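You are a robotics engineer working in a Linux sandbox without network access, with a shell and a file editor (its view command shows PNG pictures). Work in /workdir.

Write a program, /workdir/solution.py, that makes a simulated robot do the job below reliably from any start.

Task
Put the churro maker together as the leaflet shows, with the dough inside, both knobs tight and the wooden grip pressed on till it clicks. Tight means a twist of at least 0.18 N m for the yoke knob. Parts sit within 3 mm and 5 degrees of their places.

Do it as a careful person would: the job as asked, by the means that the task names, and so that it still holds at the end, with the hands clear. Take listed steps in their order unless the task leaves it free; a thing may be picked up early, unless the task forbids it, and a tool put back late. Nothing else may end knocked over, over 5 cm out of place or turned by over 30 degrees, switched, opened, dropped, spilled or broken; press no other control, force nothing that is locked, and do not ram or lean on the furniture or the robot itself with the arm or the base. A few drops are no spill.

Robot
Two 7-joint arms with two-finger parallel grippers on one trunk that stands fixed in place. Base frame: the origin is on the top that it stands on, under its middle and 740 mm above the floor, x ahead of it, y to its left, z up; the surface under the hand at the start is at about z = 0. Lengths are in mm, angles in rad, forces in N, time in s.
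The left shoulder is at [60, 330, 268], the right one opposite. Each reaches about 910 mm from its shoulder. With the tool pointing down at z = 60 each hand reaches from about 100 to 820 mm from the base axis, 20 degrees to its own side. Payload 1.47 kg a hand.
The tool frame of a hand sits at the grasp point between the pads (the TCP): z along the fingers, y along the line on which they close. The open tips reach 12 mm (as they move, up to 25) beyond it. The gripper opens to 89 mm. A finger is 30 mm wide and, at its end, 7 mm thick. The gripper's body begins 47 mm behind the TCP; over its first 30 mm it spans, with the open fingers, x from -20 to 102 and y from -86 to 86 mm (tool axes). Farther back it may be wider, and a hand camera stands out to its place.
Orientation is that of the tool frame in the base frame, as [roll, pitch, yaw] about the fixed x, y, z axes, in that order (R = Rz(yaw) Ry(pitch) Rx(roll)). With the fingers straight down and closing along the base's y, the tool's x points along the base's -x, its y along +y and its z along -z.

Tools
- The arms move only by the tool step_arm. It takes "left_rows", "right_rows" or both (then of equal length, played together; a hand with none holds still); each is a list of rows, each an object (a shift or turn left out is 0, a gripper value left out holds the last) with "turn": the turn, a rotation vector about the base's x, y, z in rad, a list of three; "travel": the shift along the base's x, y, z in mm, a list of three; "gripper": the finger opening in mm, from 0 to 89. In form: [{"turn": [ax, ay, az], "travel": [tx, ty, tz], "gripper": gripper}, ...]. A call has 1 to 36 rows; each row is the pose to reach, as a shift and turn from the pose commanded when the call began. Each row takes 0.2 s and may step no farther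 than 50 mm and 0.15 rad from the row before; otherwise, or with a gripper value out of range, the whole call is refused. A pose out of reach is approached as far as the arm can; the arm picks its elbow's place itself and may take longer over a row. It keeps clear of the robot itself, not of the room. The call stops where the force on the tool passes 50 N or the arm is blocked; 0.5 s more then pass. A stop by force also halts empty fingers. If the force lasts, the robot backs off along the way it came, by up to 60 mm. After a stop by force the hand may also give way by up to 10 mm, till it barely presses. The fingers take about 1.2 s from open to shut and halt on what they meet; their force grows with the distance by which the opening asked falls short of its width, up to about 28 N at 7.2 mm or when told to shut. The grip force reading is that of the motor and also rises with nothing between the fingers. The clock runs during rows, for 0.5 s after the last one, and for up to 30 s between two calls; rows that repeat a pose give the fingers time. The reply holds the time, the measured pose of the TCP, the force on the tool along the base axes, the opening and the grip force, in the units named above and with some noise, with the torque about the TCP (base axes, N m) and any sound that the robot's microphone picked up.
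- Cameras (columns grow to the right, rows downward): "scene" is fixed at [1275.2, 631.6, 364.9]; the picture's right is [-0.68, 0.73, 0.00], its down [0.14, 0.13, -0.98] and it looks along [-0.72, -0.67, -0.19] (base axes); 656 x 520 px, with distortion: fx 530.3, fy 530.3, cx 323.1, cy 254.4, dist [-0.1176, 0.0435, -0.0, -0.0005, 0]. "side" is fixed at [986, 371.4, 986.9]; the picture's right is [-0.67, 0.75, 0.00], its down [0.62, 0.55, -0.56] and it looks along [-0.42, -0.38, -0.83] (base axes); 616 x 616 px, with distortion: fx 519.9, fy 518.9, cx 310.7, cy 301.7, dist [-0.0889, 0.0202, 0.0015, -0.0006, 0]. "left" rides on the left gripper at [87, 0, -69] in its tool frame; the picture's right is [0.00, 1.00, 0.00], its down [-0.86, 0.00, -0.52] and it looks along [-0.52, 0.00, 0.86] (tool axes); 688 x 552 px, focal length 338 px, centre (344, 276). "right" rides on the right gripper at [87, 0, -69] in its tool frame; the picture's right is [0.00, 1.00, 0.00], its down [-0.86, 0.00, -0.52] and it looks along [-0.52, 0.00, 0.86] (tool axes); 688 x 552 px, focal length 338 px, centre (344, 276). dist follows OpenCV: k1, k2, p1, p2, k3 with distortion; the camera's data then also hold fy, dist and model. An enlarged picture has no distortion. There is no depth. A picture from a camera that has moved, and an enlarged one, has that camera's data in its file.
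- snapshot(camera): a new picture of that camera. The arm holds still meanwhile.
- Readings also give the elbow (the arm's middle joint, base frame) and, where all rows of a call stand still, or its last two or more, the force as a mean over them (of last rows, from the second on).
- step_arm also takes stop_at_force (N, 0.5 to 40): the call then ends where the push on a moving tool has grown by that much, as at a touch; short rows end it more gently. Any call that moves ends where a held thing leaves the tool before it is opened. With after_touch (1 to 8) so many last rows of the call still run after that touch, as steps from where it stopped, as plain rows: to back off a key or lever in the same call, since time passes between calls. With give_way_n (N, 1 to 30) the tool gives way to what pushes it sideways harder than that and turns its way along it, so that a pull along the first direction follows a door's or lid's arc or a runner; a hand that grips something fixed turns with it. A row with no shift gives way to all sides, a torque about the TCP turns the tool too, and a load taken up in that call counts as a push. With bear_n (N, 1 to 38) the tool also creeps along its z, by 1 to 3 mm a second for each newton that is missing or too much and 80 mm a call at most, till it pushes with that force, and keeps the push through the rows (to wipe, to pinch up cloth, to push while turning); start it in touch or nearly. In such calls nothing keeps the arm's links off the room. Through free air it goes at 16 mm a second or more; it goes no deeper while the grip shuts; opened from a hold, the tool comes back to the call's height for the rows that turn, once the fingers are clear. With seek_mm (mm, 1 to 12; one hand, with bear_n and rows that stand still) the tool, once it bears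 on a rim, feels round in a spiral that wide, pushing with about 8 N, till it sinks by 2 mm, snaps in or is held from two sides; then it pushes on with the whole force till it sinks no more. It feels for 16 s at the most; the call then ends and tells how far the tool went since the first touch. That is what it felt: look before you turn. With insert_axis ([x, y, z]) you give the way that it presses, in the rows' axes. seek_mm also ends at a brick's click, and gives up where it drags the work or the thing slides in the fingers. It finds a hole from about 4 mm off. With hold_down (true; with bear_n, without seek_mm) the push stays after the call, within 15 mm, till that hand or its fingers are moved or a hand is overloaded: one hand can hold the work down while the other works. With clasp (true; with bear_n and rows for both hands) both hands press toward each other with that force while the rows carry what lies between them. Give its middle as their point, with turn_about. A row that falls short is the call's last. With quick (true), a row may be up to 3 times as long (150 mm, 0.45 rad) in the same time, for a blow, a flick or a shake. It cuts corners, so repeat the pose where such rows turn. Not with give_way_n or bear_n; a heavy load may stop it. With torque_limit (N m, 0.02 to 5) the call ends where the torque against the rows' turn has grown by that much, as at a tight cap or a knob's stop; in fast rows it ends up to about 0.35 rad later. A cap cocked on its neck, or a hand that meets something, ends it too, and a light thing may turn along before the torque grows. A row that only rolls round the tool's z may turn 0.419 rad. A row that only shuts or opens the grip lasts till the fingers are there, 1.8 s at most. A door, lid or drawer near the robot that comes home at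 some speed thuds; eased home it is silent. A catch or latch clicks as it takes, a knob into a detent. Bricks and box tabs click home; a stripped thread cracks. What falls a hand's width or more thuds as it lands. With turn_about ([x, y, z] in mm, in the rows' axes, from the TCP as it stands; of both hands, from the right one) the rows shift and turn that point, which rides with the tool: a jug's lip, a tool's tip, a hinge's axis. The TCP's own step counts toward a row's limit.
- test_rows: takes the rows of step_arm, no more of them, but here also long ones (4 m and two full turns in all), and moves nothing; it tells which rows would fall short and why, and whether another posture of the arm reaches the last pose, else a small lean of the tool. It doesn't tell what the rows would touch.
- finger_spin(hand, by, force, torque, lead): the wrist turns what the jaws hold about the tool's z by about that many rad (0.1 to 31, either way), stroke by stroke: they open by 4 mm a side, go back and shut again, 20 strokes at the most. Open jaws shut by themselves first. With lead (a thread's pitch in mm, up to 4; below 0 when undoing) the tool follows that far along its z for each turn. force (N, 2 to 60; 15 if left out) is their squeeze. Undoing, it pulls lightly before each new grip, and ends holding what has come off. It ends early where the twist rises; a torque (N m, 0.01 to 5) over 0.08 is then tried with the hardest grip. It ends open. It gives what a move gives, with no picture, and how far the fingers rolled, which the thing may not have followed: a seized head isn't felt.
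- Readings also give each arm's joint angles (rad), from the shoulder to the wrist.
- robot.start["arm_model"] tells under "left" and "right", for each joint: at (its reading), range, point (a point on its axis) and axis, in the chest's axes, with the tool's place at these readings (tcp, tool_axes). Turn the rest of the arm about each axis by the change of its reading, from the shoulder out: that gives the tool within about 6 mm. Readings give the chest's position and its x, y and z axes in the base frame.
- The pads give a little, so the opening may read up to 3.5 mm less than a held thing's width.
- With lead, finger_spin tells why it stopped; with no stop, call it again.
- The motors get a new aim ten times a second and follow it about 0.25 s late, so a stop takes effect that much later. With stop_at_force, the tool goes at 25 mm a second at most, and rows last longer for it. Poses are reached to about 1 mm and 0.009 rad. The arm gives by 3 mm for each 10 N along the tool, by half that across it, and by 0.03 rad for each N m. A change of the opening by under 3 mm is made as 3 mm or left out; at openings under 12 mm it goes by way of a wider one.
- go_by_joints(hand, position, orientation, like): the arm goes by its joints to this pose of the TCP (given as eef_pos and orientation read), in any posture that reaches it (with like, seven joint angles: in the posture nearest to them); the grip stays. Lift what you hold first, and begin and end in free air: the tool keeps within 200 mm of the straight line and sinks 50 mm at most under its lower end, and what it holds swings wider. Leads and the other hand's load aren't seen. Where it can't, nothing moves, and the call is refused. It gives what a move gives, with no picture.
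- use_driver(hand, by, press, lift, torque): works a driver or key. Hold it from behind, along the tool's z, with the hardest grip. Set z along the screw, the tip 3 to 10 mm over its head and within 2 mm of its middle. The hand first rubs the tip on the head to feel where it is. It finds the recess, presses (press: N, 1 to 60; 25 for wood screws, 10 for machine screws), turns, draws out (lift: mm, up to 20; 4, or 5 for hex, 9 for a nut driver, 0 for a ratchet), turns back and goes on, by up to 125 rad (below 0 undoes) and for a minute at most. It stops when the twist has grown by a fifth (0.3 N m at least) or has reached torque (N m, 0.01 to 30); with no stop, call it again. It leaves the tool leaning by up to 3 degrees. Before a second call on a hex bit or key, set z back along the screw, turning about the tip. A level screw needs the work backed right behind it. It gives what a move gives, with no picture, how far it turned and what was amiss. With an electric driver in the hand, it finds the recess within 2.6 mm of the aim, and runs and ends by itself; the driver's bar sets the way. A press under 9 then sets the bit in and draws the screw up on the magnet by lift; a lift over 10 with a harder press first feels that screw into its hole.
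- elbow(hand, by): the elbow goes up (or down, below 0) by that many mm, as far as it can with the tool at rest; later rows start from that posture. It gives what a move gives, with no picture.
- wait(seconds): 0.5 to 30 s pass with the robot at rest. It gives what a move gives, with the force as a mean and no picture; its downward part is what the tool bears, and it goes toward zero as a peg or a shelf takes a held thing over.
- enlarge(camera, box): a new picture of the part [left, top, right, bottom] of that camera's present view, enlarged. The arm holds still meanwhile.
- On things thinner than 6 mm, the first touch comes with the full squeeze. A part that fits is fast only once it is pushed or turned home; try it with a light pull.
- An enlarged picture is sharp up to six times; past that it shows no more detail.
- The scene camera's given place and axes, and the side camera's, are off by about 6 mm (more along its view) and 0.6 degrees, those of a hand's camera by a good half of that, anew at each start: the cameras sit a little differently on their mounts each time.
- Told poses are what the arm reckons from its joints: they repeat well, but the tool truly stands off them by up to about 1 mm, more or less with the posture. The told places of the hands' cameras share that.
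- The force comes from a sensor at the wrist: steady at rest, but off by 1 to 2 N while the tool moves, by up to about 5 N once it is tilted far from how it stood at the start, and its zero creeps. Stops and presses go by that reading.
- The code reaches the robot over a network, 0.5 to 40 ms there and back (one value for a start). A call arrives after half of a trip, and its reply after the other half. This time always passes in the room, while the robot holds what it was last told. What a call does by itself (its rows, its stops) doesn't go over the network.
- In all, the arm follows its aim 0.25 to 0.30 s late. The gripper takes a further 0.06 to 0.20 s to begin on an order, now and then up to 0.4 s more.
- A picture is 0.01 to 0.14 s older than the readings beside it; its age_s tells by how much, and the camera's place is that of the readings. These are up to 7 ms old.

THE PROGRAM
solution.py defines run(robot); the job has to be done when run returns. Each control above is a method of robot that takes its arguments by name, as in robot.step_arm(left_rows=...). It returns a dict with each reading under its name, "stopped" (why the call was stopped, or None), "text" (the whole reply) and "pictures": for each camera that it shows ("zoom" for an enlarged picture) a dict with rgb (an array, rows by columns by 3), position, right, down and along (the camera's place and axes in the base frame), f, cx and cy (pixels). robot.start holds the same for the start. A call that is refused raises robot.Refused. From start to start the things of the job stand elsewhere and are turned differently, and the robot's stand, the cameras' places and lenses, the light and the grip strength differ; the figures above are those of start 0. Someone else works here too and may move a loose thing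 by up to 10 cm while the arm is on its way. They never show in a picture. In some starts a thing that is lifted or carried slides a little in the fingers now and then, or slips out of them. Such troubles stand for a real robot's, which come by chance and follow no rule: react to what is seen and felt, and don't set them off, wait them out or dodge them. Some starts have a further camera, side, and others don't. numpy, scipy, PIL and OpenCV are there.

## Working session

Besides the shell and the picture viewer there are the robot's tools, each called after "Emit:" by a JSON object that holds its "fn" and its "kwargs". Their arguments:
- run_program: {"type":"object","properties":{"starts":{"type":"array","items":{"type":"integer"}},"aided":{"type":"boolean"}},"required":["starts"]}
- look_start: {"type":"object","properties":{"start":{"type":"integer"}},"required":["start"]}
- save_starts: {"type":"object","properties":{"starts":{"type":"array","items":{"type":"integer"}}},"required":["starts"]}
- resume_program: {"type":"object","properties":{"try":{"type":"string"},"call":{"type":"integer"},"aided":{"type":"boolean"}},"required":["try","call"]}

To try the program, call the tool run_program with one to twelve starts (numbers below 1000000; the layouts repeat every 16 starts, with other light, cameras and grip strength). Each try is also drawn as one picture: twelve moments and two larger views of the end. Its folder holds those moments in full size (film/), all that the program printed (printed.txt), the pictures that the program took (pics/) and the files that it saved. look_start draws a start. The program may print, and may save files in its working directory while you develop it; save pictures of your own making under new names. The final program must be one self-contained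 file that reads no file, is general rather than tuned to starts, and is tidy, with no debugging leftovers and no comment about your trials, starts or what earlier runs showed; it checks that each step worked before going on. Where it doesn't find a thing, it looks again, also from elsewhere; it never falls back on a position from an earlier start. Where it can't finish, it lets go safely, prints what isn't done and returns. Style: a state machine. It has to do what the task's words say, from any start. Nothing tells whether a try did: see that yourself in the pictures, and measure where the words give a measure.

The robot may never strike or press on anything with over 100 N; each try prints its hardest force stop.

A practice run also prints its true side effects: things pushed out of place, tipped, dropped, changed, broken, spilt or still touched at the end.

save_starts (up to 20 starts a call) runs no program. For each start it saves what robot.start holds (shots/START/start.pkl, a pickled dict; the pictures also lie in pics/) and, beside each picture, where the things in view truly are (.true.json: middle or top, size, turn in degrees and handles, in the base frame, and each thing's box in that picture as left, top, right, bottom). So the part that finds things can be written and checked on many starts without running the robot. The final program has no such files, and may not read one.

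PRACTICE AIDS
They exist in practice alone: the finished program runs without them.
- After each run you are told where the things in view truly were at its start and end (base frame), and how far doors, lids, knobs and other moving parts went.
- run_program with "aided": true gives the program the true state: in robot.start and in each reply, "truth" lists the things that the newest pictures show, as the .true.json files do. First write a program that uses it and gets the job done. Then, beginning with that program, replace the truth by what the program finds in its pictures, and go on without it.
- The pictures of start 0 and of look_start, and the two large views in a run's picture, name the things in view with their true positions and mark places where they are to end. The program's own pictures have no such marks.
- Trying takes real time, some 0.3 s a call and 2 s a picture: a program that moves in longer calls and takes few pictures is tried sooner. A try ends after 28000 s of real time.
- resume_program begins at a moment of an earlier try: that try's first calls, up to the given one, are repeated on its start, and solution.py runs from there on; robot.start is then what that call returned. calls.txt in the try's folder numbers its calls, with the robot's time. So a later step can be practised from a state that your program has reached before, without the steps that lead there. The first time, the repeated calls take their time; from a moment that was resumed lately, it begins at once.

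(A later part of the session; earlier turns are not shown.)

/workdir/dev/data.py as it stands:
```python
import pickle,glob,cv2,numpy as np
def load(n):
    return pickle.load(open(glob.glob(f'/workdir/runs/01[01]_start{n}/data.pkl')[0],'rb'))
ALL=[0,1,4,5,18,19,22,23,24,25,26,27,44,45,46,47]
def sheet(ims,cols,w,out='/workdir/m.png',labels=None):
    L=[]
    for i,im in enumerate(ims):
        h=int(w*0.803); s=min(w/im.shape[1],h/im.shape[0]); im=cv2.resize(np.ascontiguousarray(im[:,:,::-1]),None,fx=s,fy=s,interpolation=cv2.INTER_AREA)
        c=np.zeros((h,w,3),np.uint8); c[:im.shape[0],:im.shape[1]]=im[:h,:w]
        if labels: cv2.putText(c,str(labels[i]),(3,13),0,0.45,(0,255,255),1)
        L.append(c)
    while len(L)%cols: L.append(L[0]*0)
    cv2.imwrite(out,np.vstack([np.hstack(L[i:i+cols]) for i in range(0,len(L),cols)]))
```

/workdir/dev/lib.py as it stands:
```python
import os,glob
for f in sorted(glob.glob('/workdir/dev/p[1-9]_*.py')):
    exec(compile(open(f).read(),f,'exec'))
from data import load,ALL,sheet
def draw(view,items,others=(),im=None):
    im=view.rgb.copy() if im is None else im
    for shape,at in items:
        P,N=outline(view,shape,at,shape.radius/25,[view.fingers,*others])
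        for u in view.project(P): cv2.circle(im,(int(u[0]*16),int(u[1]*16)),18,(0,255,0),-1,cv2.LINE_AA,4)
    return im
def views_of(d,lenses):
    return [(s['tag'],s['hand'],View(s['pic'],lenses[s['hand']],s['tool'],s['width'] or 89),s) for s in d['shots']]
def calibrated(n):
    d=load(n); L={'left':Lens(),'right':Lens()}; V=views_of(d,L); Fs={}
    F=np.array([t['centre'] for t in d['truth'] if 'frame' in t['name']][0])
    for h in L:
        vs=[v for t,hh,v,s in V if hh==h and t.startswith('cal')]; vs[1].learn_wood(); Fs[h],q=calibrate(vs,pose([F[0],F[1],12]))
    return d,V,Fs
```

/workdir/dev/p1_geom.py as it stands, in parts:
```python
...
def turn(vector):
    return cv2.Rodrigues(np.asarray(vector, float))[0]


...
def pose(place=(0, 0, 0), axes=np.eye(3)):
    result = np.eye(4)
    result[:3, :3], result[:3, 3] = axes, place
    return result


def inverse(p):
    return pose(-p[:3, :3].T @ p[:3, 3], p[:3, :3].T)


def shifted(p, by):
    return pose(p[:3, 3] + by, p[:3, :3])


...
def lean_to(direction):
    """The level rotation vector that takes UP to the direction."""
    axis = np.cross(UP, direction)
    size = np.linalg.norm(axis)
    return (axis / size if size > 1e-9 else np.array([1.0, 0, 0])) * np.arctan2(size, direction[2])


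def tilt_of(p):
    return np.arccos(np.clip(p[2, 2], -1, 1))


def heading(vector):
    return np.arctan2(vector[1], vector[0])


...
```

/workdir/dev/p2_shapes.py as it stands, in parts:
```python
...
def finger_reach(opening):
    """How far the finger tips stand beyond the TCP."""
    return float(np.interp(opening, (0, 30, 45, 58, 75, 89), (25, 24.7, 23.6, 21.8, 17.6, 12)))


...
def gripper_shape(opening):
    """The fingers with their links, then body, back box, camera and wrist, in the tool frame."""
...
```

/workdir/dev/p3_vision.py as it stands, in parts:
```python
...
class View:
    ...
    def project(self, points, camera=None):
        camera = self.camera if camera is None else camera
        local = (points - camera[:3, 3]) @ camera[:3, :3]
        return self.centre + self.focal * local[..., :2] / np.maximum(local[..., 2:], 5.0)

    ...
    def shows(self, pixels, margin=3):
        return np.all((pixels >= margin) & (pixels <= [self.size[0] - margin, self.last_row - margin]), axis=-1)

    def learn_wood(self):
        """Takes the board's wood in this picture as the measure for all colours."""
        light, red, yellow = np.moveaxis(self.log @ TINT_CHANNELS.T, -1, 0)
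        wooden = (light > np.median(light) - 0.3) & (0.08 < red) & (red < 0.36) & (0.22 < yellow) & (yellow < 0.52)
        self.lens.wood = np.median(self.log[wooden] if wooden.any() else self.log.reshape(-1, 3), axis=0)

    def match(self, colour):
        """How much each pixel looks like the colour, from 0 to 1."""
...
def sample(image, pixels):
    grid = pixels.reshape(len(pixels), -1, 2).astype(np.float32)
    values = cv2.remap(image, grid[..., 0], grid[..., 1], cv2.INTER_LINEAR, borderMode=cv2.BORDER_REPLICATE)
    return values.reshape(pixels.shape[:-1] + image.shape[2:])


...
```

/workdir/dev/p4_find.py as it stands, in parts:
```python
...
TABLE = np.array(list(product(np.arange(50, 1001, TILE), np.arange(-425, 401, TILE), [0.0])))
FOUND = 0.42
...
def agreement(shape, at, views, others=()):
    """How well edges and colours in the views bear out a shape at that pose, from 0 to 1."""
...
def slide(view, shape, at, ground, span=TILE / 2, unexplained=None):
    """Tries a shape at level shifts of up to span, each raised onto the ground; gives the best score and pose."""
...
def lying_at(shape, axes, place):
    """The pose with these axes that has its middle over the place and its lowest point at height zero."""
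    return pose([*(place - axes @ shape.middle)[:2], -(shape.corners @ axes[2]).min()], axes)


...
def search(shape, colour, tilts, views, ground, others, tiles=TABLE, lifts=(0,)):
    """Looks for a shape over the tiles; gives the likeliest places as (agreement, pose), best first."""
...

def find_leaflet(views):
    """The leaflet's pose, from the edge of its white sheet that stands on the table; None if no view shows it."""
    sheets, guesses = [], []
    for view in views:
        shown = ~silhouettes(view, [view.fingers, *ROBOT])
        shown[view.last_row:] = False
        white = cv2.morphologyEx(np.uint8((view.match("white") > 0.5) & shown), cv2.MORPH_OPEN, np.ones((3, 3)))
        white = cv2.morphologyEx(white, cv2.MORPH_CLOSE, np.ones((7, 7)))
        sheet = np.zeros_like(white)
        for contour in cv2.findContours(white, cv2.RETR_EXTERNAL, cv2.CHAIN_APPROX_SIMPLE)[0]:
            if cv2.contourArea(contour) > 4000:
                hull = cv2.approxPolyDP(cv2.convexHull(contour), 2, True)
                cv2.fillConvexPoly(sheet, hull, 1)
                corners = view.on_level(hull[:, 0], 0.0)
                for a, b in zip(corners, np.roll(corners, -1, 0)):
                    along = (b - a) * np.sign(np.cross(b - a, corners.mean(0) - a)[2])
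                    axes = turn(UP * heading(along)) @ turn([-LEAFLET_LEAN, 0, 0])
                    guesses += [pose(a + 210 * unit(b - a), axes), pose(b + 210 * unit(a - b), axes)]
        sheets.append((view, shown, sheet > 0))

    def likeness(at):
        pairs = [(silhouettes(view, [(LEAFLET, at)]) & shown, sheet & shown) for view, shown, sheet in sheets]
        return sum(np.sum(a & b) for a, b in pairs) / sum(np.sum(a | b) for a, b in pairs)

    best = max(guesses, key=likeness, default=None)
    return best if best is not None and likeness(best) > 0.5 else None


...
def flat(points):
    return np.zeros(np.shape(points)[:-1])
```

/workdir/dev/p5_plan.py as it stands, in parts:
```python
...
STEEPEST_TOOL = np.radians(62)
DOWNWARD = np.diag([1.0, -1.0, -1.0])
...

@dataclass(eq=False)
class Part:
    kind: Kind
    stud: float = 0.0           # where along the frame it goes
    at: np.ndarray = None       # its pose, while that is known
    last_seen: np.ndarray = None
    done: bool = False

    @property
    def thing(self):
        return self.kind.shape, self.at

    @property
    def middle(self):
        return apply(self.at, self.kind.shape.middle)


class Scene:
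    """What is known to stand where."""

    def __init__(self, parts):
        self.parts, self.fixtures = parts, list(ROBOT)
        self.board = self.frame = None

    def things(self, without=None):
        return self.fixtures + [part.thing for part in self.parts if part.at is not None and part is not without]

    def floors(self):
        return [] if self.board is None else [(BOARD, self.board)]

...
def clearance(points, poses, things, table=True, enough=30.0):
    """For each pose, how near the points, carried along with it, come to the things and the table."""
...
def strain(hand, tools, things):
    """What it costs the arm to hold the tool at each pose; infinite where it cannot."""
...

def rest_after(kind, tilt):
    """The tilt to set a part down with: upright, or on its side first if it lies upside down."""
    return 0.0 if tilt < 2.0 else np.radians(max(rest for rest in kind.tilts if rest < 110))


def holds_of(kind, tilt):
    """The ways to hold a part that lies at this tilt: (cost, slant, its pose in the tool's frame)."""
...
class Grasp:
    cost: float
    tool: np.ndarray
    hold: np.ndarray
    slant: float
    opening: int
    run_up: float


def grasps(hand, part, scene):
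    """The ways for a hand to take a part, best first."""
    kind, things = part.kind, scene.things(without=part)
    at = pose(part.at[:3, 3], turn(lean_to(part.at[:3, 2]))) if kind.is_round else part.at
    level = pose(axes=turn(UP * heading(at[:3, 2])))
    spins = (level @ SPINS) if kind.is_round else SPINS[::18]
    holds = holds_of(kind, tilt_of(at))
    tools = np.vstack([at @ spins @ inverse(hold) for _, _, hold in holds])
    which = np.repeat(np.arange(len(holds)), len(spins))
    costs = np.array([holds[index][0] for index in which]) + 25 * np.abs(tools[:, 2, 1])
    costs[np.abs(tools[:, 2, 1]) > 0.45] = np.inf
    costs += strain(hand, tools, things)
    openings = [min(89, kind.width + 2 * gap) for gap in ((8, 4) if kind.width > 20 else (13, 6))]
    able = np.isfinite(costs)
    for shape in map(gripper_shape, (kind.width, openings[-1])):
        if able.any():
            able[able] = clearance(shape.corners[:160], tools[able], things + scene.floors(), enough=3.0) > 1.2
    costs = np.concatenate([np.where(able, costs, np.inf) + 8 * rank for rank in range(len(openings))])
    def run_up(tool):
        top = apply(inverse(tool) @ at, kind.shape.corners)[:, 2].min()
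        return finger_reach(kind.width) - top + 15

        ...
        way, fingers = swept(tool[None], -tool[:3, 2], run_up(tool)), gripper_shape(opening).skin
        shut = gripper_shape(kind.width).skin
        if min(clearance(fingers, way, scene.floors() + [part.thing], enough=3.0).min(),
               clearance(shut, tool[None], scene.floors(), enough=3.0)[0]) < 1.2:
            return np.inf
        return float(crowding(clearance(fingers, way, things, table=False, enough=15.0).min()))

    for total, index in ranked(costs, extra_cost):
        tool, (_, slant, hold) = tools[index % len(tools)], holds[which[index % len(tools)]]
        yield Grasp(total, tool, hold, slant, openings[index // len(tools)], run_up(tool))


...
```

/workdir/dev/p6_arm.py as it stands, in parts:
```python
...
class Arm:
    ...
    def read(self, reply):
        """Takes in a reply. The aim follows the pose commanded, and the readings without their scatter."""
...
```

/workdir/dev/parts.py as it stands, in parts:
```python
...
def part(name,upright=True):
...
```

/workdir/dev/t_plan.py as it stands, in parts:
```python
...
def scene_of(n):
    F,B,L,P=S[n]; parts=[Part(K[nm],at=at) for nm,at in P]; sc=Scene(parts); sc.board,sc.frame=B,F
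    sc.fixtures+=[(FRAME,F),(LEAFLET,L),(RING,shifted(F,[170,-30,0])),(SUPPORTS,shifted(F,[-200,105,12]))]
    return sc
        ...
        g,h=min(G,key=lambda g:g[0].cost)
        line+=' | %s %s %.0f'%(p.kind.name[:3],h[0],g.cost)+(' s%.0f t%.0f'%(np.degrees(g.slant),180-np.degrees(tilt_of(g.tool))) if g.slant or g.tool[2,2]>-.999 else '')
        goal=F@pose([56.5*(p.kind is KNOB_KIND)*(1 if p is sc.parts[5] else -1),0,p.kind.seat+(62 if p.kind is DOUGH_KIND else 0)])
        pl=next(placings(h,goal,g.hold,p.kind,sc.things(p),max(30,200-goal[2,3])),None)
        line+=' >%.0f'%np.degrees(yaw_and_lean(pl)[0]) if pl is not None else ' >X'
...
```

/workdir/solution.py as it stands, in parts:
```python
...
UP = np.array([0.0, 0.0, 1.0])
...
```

```bash
cd /workdir/dev; OMP_NUM_THREADS=1 python t_plan.py 2>&1 | cut -c1-260; python - <<'E'
from data import *
for n in ALL:
    d=load(n); print(n%16, ' '.join('%s(%d,%d%s)'%(t['name'].split()[-1][:4],t['centre'][0],t['centre'][1],' T%d'%t['tilt'] if t['tilt'] else '') for t in d['truth']))
E
```

```text
 0 | noz r 0 >30 | bar r 116 s-50 t50 >90 | dou l 0 >-50 | plu r 10 >40 | yok l 9 >-0 | kno l 11 >-50 | kno l 2 >-50 | gri r 7 >40 6s
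 1 | noz r 11 >30 | bar r 82 s-14 t14 >0 | dou l 0 >-50 | plu l 36 s0 t19 >-50 | yok l 9 >0 | kno l 3 >-50 | knob NONE | gri l 11 >-50 5s
 4 | noz r 22 s0 t47 >30 | bar l 94 s-24 t24 >0 | dou l 0 >-50 | plu r 0 >40 | yok l 9 >0 | kno l 10 >-50 | kno l 6 >-50 | gri l 7 >-50 6s
 5 | noz r 90 s45 t1 >X | bar r 100 s-40 t40 >90 | dou l 10 >-50 | plu r 9 >40 | yok l 10 >0 | kno l 14 >-50 | knob NONE | gri l 6 >-50 4s
18 | noz r 82 s-14 t14 >X | bar r 116 s-50 t50 >90 | dou l 0 >-50 | plu r 9 >40 | yok l 9 >0 | kno r 2 >40 | kno l 11 >-50 | gri l 12 >-50 5s
19 | noz r 0 >30 | bar r 95 s-34 t34 >30 | dou l 82 s-14 t14 >X | plu r 12 >40 | yok l 9 >-0 | kno l 4 >-50 | kno l 9 >-50 | gri l 11 >-50 5s
22 | noz r 2 >30 | bar r 91 s-24 t24 >-0 | dou l 0 >-50 | plu r 0 >40 | yok l 9 >-0 | kno l 15 >-50 | kno l 6 >-50 | gri r 1 >40 6s
23 | noz r 0 >29 | bar r 94 s-34 t34 >29 | dou l 82 s-14 t14 >X | plu r 12 >39 | yok l 9 >-1 | kno r 7 >39 | kno l 11 >-51 | gri l 1 >-51 5s
24 | noz r 94 s-45 t7 >X | bar r 90 s-24 t24 >0 | dou l 8 >-50 | plu r 0 >50 | yok r 11 >0 | kno l 7 >-50 | kno l 3 >-50 | gri l 12 >-60 5s
25 | noz r 13 >30 | bar r 104 s-40 t40 >90 | dou l 1 >-50 | plu r 0 >40 | yok l 9 >-0 | kno l 8 >-50 | kno l 11 >-50 | gri r 6 >40 6s
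26 | noz r 23 s0 t47 >30 | bar l 117 s-50 t50 >-90 | dou l 1 >-50 | plu r 3 >40 | yok l 9 >0 | kno l 14 >-50 | kno r 50 >50 | gri l 8 >-50 7s
27 | noz r 1 >30 | bar l 82 s-14 t14 >0 | dou l 0 >-50 | plu r 0 >40 | yok l 9 >0 | kno l 5 >-50 | kno l 5 >-50 | gri l 11 >-50 7s
44 | noz r 2 >30 | bar l 0 >-40 | dou l 0 >-50 | plu r 3 >50 | yok r 11 >0 | kno l 8 >-50 | kno l 3 >-50 | gri l 4 >-60 6s
45 | noz r 0 >30 | bar r 102 s-40 t40 >90 | dou l 0 >-50 | plu r 3 >40 | yok l 9 >0 | kno l 6 >-50 | kno l 7 >-50 | gri l 14 >-50 6s
46 | noz r 1 >30 | bar r 88 s-24 t24 >0 | dou l 1 >-50 | plu r 10 >50 | yok r 11 >0 | kno l 6 >-50 | kno l 91 s14 t14 >-40 | gri l 7 >-60 7s
47 | noz r 0 >30 | bar r 88 s-24 t24 >-0 | dou l 0 >-50 | plu r 7 >40 | yok l 9 >-0 | kno r 7 >40 | kno l 11 >-50 | gri l 8 >-50 6s
0 nozz(643,-154) barr(864,-12) doug(634,111) plun(307,-160) bar(310,50) knob(161,-135) knob(263,-11) grip(132,9) fram(510,-55) boar(510,-25) leaf(771,-320)
1 nozz(732,-145) barr(695,-4) doug(577,55) plun(323,-221 T19) bar(310,50) knob(376,-2) knob(90,-70 T90) grip(180,-135) fram(510,-55) boar(510,-25)
4 nozz(456,-211 T46) barr(776,18) doug(537,83) plun(550,-180) bar(310,50) knob(175,-129) knob(175,-77) grip(256,-88) fram(510,-55) boar(510,-25)
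5 nozz(693,-148 T46) barr(814,-22) doug(702,63) plun(306,-148) bar(310,50) knob(180,-180) knob(235,-211 T90) grip(121,-72) fram(510,-55) boar(510,-25)
2 nozz(734,-81) barr(868,-26) doug(614,65) plun(325,-177) bar(310,50) knob(253,2) knob(241,-132) grip(165,-146) fram(510,-55) boar(510,-25)
3 nozz(459,-203) barr(812,-74) doug(736,94) plun(286,-168) bar(310,50) knob(231,-7) knob(129,-105) grip(196,-138) fram(510,-55) boar(510,-25)
6 nozz(687,-148) barr(789,-83) doug(573,91) plun(442,-162) bar(310,50) knob(190,-183) knob(146,-45) grip(363,-43) fram(510,-55) boar(510,-25)
7 nozz(518,-209) barr(805,-90) doug(742,103) plun(295,-180) bar(310,50) knob(129,10) knob(187,-132) grip(360,-14) fram(510,-55) boar(510,-25)
8 nozz(685,-108 T46) barr(762,-17) doug(293,107) plun(447,-213) bar(260,50) knob(137,-87) knob(255,-35) grip(102,-12) fram(460,-55) boar(460,-25)
9 nozz(728,-112) barr(845,-66) doug(440,54) plun(613,-180) bar(310,50) knob(270,-100) knob(140,-135) grip(162,1) fram(510,-55) boar(510,-25) leaf(814,-326)
10 nozz(643,-129 T46) barr(861,2) doug(428,53) plun(381,-138) bar(310,50) knob(212,-171) knob(95,-3) grip(181,-100) fram(510,-55) boar(510,-25)
11 nozz(675,-159) barr(698,7) doug(609,119) plun(366,-63) bar(310,50) knob(236,-63) knob(149,-66) grip(272,-136) fram(510,-55) boar(510,-25)
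12 nozz(681,-134) barr(640,8) doug(595,99) plun(397,-188) bar(260,50) knob(74,-97) knob(330,4) grip(258,-42) fram(460,-55) boar(460,-25) leaf(669,-328)
13 nozz(649,-167) barr(820,-24) doug(502,60) plun(322,-63) bar(310,50) knob(208,-79) knob(113,-80) grip(194,-168) fram(510,-55) boar(510,-25)
14 nozz(624,-151) barr(764,-41) doug(397,52) plun(293,-156) bar(260,50) knob(171,-15) knob(89,-20) grip(131,-92) fram(460,-55) boar(460,-25) leaf(630,-333)
15 nozz(478,-181) barr(776,-82) doug(638,77) plun(350,-175) bar(310,50) knob(128,15) knob(268,-134) grip(160,-101) fram(510,-55) boar(510,-25)
```

```bash
cd /workdir/dev; cat > t_knob.py <<'E'
from t_plan import *
for n in (1,5,26):
    sc=scene_of(n); p=sc.parts[6]; print(n,p.middle,p.at[:3,2],np.degrees(tilt_of(p.at)),'board',sc.board[:3,3])
    kind=p.kind; things=sc.things(without=p)
    at = pose(p.at[:3, 3], turn(lean_to(p.at[:3, 2]))); level = pose(axes=turn(UP * heading(at[:3, 2])))
    spins=level@SPINS; holds=holds_of(kind,tilt_of(at)); print(len(holds),sorted(set(round(np.degrees(h[1])) for h in holds)))
    tools = np.vstack([at @ spins @ inverse(hold) for _, _, hold in holds])
    ok=(np.abs(tools[:,2,1])<.45)&(-tools[:,2,2]>np.cos(STEEPEST_TOOL)); tools=tools[ok]; print('level',ok.sum())
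    for h in SIDES:
        s=strain(h,tools,things); a=np.isfinite(s); print(h,'able',a.sum())
        if a.any():
          for o in (29,37):
            c=clearance(gripper_shape(o).skin,tools[a],sc.floors(),enough=5.); c2=clearance(gripper_shape(o).skin,tools[a],things,False,enough=5.); print('  ',o,np.sort(c)[::-1][:8],np.sort(c2)[::-1][:8],np.sort(np.minimum(c,c2))[::-1][:8])
E
OMP_NUM_THREADS=1 python t_knob.py
```

```text
1 [ 89.98 -70.38  14.06] [-0.99 -0.14  0.04] 87.4933906226496 board [509.84 -25.08  -0.  ]
259 [-57, -50, -45, -40, -34, -24, -14, 0, 14, 24, 34, 40, 45]
level 670
left able 670
   29 [3.63 3.04 2.75 2.64 2.03 2.02 1.91 1.53] [ 3.73  2.78  1.83  1.16  0.88  0.21 -0.07 -0.74] [-3.52 -3.59 -3.88 -4.52 -4.54 -5.02 -5.49 -5.52]
   37 [3.94 3.49 3.16 3.   2.48 2.33 2.3  1.94] [ 3.73  2.78  1.83  1.16  0.88  0.21 -0.07 -0.74] [-3.52 -4.52 -4.54 -4.86 -5.48 -5.52 -6.   -6.22]
right able 476
   29 [3.63 2.75 2.64 2.02 1.91 1.53 1.17 0.56] [-12.41 -12.41 -12.65 -12.65 -13.03 -13.03 -13.33 -13.33] [-12.41 -12.65 -13.03 -13.33 -13.62 -13.63 -13.97 -14.16]
   37 [3.94 3.16 3.   2.33 2.3  1.94 1.52 0.95] [-12.41 -12.41 -12.65 -12.65 -13.03 -13.03 -13.33 -13.33] [-12.41 -12.65 -13.03 -13.33 -13.62 -13.63 -13.97 -14.16]
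5 [ 236.35 -210.93   12.11] [ 0.04 -1.   -0.01] 90.36412713533402 board [511.07 -25.94  -0.  ]
259 [-57, -50, -45, -40, -34, -24, -14, 0, 14, 24, 34, 40, 45]
level 670
left able 0
right able 76
   29 [-5.44 -6.48 -7.   -7.93 -8.57 -9.12 -9.37 -9.61] [5. 5. 5. 5. 5. 5. 5. 5.] [-5.44 -6.48 -7.   -7.93 -8.57 -9.12 -9.37 -9.61]
   37 [ -6.53  -7.53  -8.1   -8.98  -9.66 -10.18 -10.43 -10.71] [5. 5. 5. 5. 5. 5. 5. 5.] [ -6.53  -7.53  -8.1   -8.98  -9.66 -10.18 -10.43 -10.71]
26 [95.  -3.  10.5] [0. 0. 1.] 0.0 board [510.27 -23.61  -0.  ]
259 [-57, -50, -45, -40, -34, -24, -14, 0, 14, 24, 34, 40, 45]
level 9324
left able 6181
   29 [5. 5. 5. 5. 5. 5. 5. 5.] [5. 5. 5. 5. 5. 5. 5. 5.] [5. 5. 5. 5. 5. 5. 5. 5.]
   37 [5. 5. 5. 5. 5. 5. 5. 5.] [5. 5. 5. 5. 5. 5. 5. 5.] [5. 5. 5. 5. 5. 5. 5. 5.]
right able 5965
   29 [5. 5. 5. 5. 5. 5. 5. 5.] [5. 5. 5. 5. 5. 5. 5. 5.] [5. 5. 5. 5. 5. 5. 5. 5.]
   37 [5. 5. 5. 5. 5. 5. 5. 5.] [5. 5. 5. 5. 5. 5. 5. 5.] [5. 5. 5. 5. 5. 5. 5. 5.]
```

```bash
cd /workdir/dev; cat > t_frame.py <<'E'
from lib import *
import time
np.set_printoptions(precision=1,suppress=True,linewidth=170)
for n in ALL:
    d,V,Fs=calibrated(n); F=Fs['right']; vs=[v for t,h,v,s in V if t.startswith('survey')]
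    off=vs[0].lens.offset; vs[0].lens.offset=np.eye(4); vs[1].learn_wood(); t0=time.time()
    r=search(FRAME,'red',(0,),vs,lambda P: flat(P)+12,ROBOT)
    line='%2d frame %s %.1fs'%(n,[(round(s,2),(at[:3,3]-F[:3,3]).round().tolist(),round(np.degrees(heading(at[:,0])))) for s,at in r[:1]+[x for x in r if np.linalg.norm(x[1][:3,3]-F[:3,3])>20][:1]],time.time()-t0)
    vs[0].lens.offset=off; t0=time.time()
    s,B=max((slide(v,BOARD,shifted(F,-12*UP),flat,80.) for v in vs),key=lambda x:x[0])
    B2,q=fit(BOARD,B,vs,LEVEL,(8,5,3,2),[(FRAME,F)]+ROBOT)
    print(line,'board %.2f'%s,B[:3,3]-F[:3,3],B2[:3,3]-F[:3,3],'%.2f %.2f %.1fs'%(q,agreement(BOARD,B2,vs,[(FRAME,F)]+ROBOT),time.time()-t0),flush=True)
E
OMP_NUM_THREADS=1 python t_frame.py
```

```text
 0 frame [(np.float64(0.77), [1.0, -2.0, -2.0], 0), (np.float64(0.5), [23.0, -1.0, -0.0], 0)] 50.7s board 0.95 [ -3.9  29.3 -12. ] [ -1.7  29.8 -12. ] 0.80 0.78 0.2s
 1 frame [(np.float64(0.63), [-2.0, 3.0, -1.0], 0), (np.float64(0.27), [-40.0, 2.0, -0.0], 0)] 49.3s board 0.97 [ -2.5  30.  -12. ] [ -2.2  29.5 -12. ] 0.65 0.67 0.1s
 4 frame [(np.float64(0.63), [1.0, 2.0, -2.0], 0), (np.float64(0.36), [-38.0, 3.0, -1.0], 0)] 45.8s board 0.98 [ -2.9  29.9 -12. ] [ -0.   30.5 -12. ] 0.75 0.79 0.2s
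 5 frame [(np.float64(0.57), [-2.0, -9.0, -1.0], 0), (np.float64(0.28), [-35.0, -10.0, -0.0], 0)] 48.9s board 0.87 [ -2.5  30.  -12. ] [  0.7  29.8 -12. ] 0.60 0.62 0.1s
18 frame [(np.float64(0.58), [4.0, -1.0, -0.0], 0), (np.float64(0.37), [23.0, -1.0, -1.0], 0)] 43.7s board 0.98 [  0.  30. -12.] [  0.1  30.  -12. ] 0.64 0.68 0.1s
19 frame [(np.float64(0.7), [1.0, -1.0, 1.0], 0), (np.float64(0.34), [-40.0, -1.0, 0.0], 0)] 41.8s board 0.95 [  0.  30. -12.] [ -0.4  30.1 -12. ] 0.85 0.81 0.1s
22 frame [(np.float64(0.63), [-3.0, 1.0, 1.0], 0), (np.float64(0.36), [-41.0, 1.0, 1.0], 0)] 39.1s board 0.94 [ -2.5  30.  -12. ] [  0.2  29.1 -12. ] 0.61 0.66 0.1s
23 frame [(np.float64(0.62), [-5.0, 2.0, -0.0], 0), (np.float64(0.27), [-46.0, 4.0, 0.0], 0)] 39.1s board 0.93 [  0.   32.5 -12. ] [  0.2  31.2 -12. ] 0.54 0.63 0.1s
24 frame [(np.float64(0.59), [-5.0, -4.0, 0.0], 0), (np.float64(0.23), [-9.0, -20.0, -0.0], 14)] 47.5s board 0.95 [ -2.1  30.8 -12. ] [  0.6  29.9 -12. ] 0.53 0.57 0.1s
25 frame [(np.float64(0.68), [0.0, -1.0, 1.0], 0), (np.float64(0.38), [-35.0, -1.0, 1.0], 0)] 46.8s board 0.96 [ -2.5  30.  -12. ] [ -0.1  29.9 -12. ] 0.86 0.82 0.1s
26 frame [(np.float64(0.74), [-0.0, 3.0, -1.0], 0), (np.float64(0.47), [20.0, 3.0, -1.0], 0)] 47.2s board 0.98 [  2.5  30.  -12. ] [ -0.1  30.3 -12. ] 0.84 0.84 0.1s
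27 frame [(np.float64(0.64), [4.0, -2.0, -2.0], 0), (np.float64(0.31), [-34.0, -2.0, -0.0], 0)] 38.8s board 0.96 [ -2.9  31.8 -12. ] [ -0.6  29.9 -12. ] 0.61 0.65 0.2s
Still running in the background as job /tmp/bash_jobs.1000/2e1567033b80 (pid 2976).
```

```bash
cd /workdir/dev; kill -- -2976 2>/dev/null; python - <<'E'
import re
s=open('p4_find.py').read()
s=s.replace('''def find_leaflet(views):''','''def find_frame(views):
    """The frame's pose, looked for where the views show the most red; None if it is not there."""
    redness = np.zeros(len(TABLE))
    for view in views:
        pixels = view.project(TABLE + 40 * UP)
        redness += sample(cv2.blur(view.match("red"), (61, 61)), pixels) * view.shows(pixels)
    found = search(FRAME, "red", (0,), views, lambda points: flat(points) + BOARD.height, ROBOT,
                   TABLE[np.argsort(-redness)[:6]])
    if not found or found[0][0] < FOUND:
        return None
    return pose([*found[0][1][:2, 3], BOARD.height], found[0][1][:3, :3])


def find_board(views, frame):
    """The pose of the board that the frame stands on."""
    guesses = [slide(view, BOARD, shifted(frame, -BOARD.height * UP), flat, 80.0) for view in views]
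    return fit(BOARD, max(guesses, key=lambda guess: guess[0])[1], views, LEVEL, (8, 5, 3, 2), [(FRAME, frame)])[0]


def find_leaflet(views):''')
open('p4_find.py','w').write(s)

s=open('p5_plan.py').read()
a=s.index('def rest_after'); b=s.index('@dataclass(eq=False)\nclass Grasp')
s=s[:a]+'''@dataclass(eq=False)
class Hold:
    """A way to hold a part."""
    cost: float
    at: np.ndarray      # the part's pose in the tool's frame
    rest: float = None  # for a hold aslant, the tilt that the part is set down with to be taken anew


@lru_cache(maxsize=None)
def holds_of(kind):
    """A part is held along its axis; else aslant to stand it up; else across, to lay it where that can be done."""
    reach = finger_reach(kind.width)
    holds = [Hold(6.0 * rank, pose([0, 0, reach + tip], DOWNWARD)) for rank, tip in enumerate(kind.tips)]
    if not kind.is_round:
        return holds
    lying = np.radians(max(tilt for tilt in kind.tilts if tilt < 110))
    fingers = gripper_shape(kind.width).corners
    for cost, rest, slants in ((70, 0.0, (14, 24, 34, 40, 45, 50, 57)), (200, lying, (70, 90, 110, 124, 135, 146))):
        for slant, side, aside, depth in product(np.radians(slants), (1, -1), range(-10, 11, 2), (18, 12, 8, 5, 3)):
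            axes = turn([0, side * slant, 0]) @ DOWNWARD
            hold = pose([aside, 0, reach - depth] - kind.waist * axes[:, 2], axes)
            tool = lying_at(kind.shape, turn([0, side * rest, 0]), np.zeros(3)) @ inverse(hold)
            lowest = (fingers @ tool[2, :3]).min() + tool[2, 3]
            if lowest > (-5 if rest else 1.5) and -tool[2, 2] > np.cos(STEEPEST_TOOL) and not (rest and aside):
                holds.append(Hold(cost + 15 * abs(slant - rest) + 0.6 * abs(aside) + 60 / depth, hold, side * rest))
    return holds


'''+s[b:]
s=s.replace('''    hold: np.ndarray
    slant: float
''','''    hold: Hold
''')
s=s.replace('''    holds = holds_of(kind, tilt_of(at))
    tools = np.vstack([at @ spins @ inverse(hold) for _, _, hold in holds])''','''    holds = holds_of(kind)
    tools = np.vstack([at @ spins @ inverse(hold.at) for hold in holds])''')
s=s.replace("np.array([holds[index][0] for index in which])","np.array([hold.cost for hold in holds])[which]")
s=s.replace('''        tool, (_, slant, hold) = tools[index % len(tools)], holds[which[index % len(tools)]]
        yield Grasp(total, tool, hold, slant, openings[index // len(tools)], run_up(tool))''','''        tool = tools[index % len(tools)]
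        yield Grasp(total, tool, holds[which[index % len(tools)]], openings[index // len(tools)], run_up(tool))''')
open('p5_plan.py','w').write(s)

s=open('t_plan.py').read()
s=s.replace("(' s%.0f t%.0f'%(np.degrees(g.slant),180-np.degrees(tilt_of(g.tool))) if g.slant or g.tool[2,2]>-.999 else '')","(' s%.0f t%.0f r%s'%(180-np.degrees(tilt_of(g.hold.at)),180-np.degrees(tilt_of(g.tool)),g.hold.rest and round(g.hold.rest,1)) if g.hold.rest is not None or g.tool[2,2]>-.999 else '')").replace("g.hold,p.kind","g.hold.at,p.kind")
open('t_plan.py','w').write(s)
E
OMP_NUM_THREADS=1 python t_plan.py 2>&1 | cut -c1-260
```

```text
 0 | noz r 0 >30 | bar r 116 s50 t50 r-0.0 >90 | dou l 0 >-50 | plu r 10 >40 | yok l 9 >-0 | kno l 11 >-50 | kno l 2 >-50 | gri r 7 >40 4s
 1 | noz r 11 >30 | bar r 82 s14 t14 r-0.0 >0 | dou l 0 >-50 | plu l 36 s0 t19 rNone >-50 | yok l 9 >0 | kno l 3 >-50 | knob NONE | gri l 11 >-50 3s
 4 | noz r 22 s0 t47 rNone >30 | bar l 94 s24 t24 r-0.0 >0 | dou l 0 >-50 | plu r 0 >40 | yok l 9 >0 | kno l 10 >-50 | kno l 6 >-50 | gri l 7 >-50 3s
 5 | noz r 90 s45 t1 r0.0 >X | bar r 100 s40 t40 r-0.0 >90 | dou l 10 >-50 | plu r 9 >40 | yok l 10 >0 | kno l 14 >-50 | knob NONE | gri l 6 >-50 2s
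18 | noz r 82 s14 t14 r-0.0 >X | bar r 116 s50 t50 r-0.0 >90 | dou l 0 >-50 | plu r 9 >40 | yok l 9 >0 | kno r 2 >40 | kno l 11 >-50 | gri l 12 >-50 4s
19 | noz r 0 >30 | bar r 95 s34 t34 r-0.0 >30 | dou l 82 s14 t14 r-0.0 >X | plu r 12 >40 | yok l 9 >-0 | kno l 4 >-50 | kno l 9 >-50 | gri l 11 >-50 5s
22 | noz r 2 >30 | bar r 91 s24 t24 r-0.0 >-0 | dou l 0 >-50 | plu r 0 >40 | yok l 9 >-0 | kno l 15 >-50 | kno l 6 >-50 | gri r 1 >40 6s
23 | noz r 0 >29 | bar r 94 s34 t34 r-0.0 >29 | dou l 82 s14 t14 r-0.0 >X | plu r 12 >39 | yok l 9 >-1 | kno r 7 >39 | kno l 11 >-51 | gri l 1 >-51 5s
24 | noz r 94 s45 t7 r-0.0 >X | bar r 90 s24 t24 r-0.0 >0 | dou l 8 >-50 | plu r 0 >50 | yok r 11 >0 | kno l 7 >-50 | kno l 3 >-50 | gri l 12 >-60 5s
25 | noz r 13 >30 | bar r 104 s40 t40 r-0.0 >90 | dou l 1 >-50 | plu r 0 >40 | yok l 9 >-0 | kno l 8 >-50 | kno l 11 >-50 | gri r 6 >40 5s
26 | noz r 23 s0 t47 rNone >30 | bar l 117 s50 t50 r-0.0 >-90 | dou l 1 >-50 | plu r 3 >40 | yok l 9 >0 | kno l 14 >-50 | kno r 50 >50 | gri l 8 >-50 6s
27 | noz r 1 >30 | bar l 82 s14 t14 r-0.0 >0 | dou l 0 >-50 | plu r 0 >40 | yok l 9 >0 | kno l 5 >-50 | kno l 5 >-50 | gri l 11 >-50 5s
44 | noz r 2 >30 | bar l 0 >-40 | dou l 0 >-50 | plu r 3 >50 | yok r 11 >0 | kno l 8 >-50 | kno l 3 >-50 | gri l 4 >-60 5s
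45 | noz r 0 >30 | bar r 102 s40 t40 r-0.0 >90 | dou l 0 >-50 | plu r 3 >40 | yok l 9 >0 | kno l 6 >-50 | kno l 7 >-50 | gri l 14 >-50 5s
46 | noz r 1 >30 | bar r 88 s24 t24 r-0.0 >0 | dou l 1 >-50 | plu r 10 >50 | yok r 11 >0 | kno l 6 >-50 | kno l 91 s14 t14 r0.0 >-40 | gri l 7 >-60 5s
47 | noz r 0 >30 | bar r 88 s24 t24 r-0.0 >-0 | dou l 0 >-50 | plu r 7 >40 | yok l 9 >-0 | kno r 7 >40 | kno l 11 >-50 | gri l 8 >-50 5s
```

```bash
cd /workdir/dev; cat > t_knob.py <<'E'
from t_plan import *
for n in (1,5):
    sc=scene_of(n); p=sc.parts[6]; print(n,p.middle,p.at[:3,2],np.degrees(tilt_of(p.at)),'board',sc.board[:3,3])
    kind=p.kind; things=sc.things(without=p)
    at = pose(p.at[:3, 3], turn(lean_to(p.at[:3, 2]))); level = pose(axes=turn(UP * heading(at[:3, 2])))
    spins=level@SPINS; holds=[h for h in holds_of(kind) if h.rest]; print(len(holds),sorted(set(round(np.degrees(tilt_of(h.at))) for h in holds)))
    tools = np.vstack([at @ spins @ inverse(hold.at) for hold in holds])
    ok=(np.abs(tools[:,2,1])<.1)&(-tools[:,2,2]>np.cos(STEEPEST_TOOL)); tools=tools[ok]; print('level',ok.sum())
    for h in SIDES:
        s=strain(h,tools,things); a=np.isfinite(s); print(h,'able',a.sum())
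        if a.any():
          for o in (29,37):
            c=clearance(gripper_shape(o).skin,tools[a],sc.floors(),enough=5.); c2=clearance(gripper_shape(o).skin,tools[a],things,False,enough=5.); c3=clearance(gripper_shape(o).skin,tools[a],[p.thing],False,enough=5.); print('  ',o,np.sort(np.minimum(c,c2))[::-1][:8],c3[np.argsort(-np.minimum(c,c2))][:8])
E
OMP_NUM_THREADS=1 python t_knob.py
```

```text
1 [ 89.98 -70.38  14.06] [-0.99 -0.14  0.04] 87.4933906226496 board [509.84 -25.08  -0.  ]
0 []Traceback (most recent call last):
  File "/workdir/dev/t_knob.py", line 7, in <module>
    tools = np.vstack([at @ spins @ inverse(hold.at) for hold in holds])
    return _nx.concatenate(arrs, 0, dtype=dtype, casting=casting)
           ~~~~~~~~~~~~~~~^^^^^^^^^^^^^^^^^^^^^^^^^^^^^^^^^^^^^^^
ValueError: need at least one array to concatenate
```

```bash
cd /workdir/dev; sed -i 's/turn(\[0, side \* rest, 0\])/turn([0, -side * rest, 0])/; s/hold, side \* rest))/hold, -side * rest))/' p5_plan.py; OMP_NUM_THREADS=1 python t_knob.py;  OMP_NUM_THREADS=1 timeout 20 python t_plan.py 2>&1 | cut -c1-260 | head -4
```

```text
1 [ 89.98 -70.38  14.06] [-0.99 -0.14  0.04] 87.4933906226496 board [509.84 -25.08  -0.  ]
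45 [34, 45, 56, 70, 90, 110]
level 45
left able 45
   29 [5. 5. 5. 5. 5. 5. 5. 5.] [0.33 0.3  0.3  0.33 0.3  0.3  0.33 0.33]
   37 [5. 5. 5. 5. 5. 5. 5. 5.] [4.36 4.31 4.31 4.31 4.31 4.31 4.36 4.31]
right able 27
   29 [5.   5.   3.89 3.89 2.92 2.92 1.31 1.31] [0.3 0.3 0.3 0.3 0.3 0.3 0.3 0.3]
   37 [5.   5.   4.38 4.38 3.15 3.15 1.73 1.73] [4.31 4.31 4.3  4.3  4.3  4.3  4.31 4.31]
5 [ 236.35 -210.93   12.11] [ 0.04 -1.   -0.01] 90.36412713533402 board [511.07 -25.94  -0.  ]
45 [34, 45, 56, 70, 90, 110]
level 45
left able 25
   29 [5.   5.   4.22 4.05 3.99 2.33 2.18 1.28] [0.33 0.33 0.3  0.3  0.3  0.3  0.3  0.3 ]
   37 [5.   5.   4.71 4.54 4.51 2.83 2.67 1.71] [4.31 4.36 4.31 4.3  4.31 4.3  4.3  4.3 ]
right able 19
   29 [ 1.28  1.28 -0.39 -0.39 -0.59 -2.01 -2.04 -2.89] [0.3  0.3  0.3  0.3  0.31 0.31 0.3  0.3 ]
   37 [ 1.71  1.71  0.05  0.05 -0.22 -1.64 -2.45 -2.45] [4.3  4.3  4.31 4.31 4.3  4.33 4.3  4.3 ]
 0 | noz r 0 >30 | bar r 116 s50 t50 r0.0 >90 | dou l 0 >-50 | plu r 10 >40 | yok l 9 >-0 | kno l 11 >-50 | kno l 2 >-50 | gri r 7 >40 6s
 1 | noz r 11 >30 | bar r 82 s14 t14 r0.0 >0 | dou l 0 >-50 | plu l 36 s0 t19 rNone >-50 | yok l 9 >0 | kno l 3 >-50 | kno l 219 s90 t3 r1.6 >X | gri l 11 >-50 5s
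 4 | noz r 22 s0 t47 rNone >30 | bar l 94 s24 t24 r0.0 >0 | dou l 0 >-50 | plu r 0 >40 | yok l 9 >0 | kno l 10 >-50 | kno l 6 >-50 | gri l 7 >-50 5s
```

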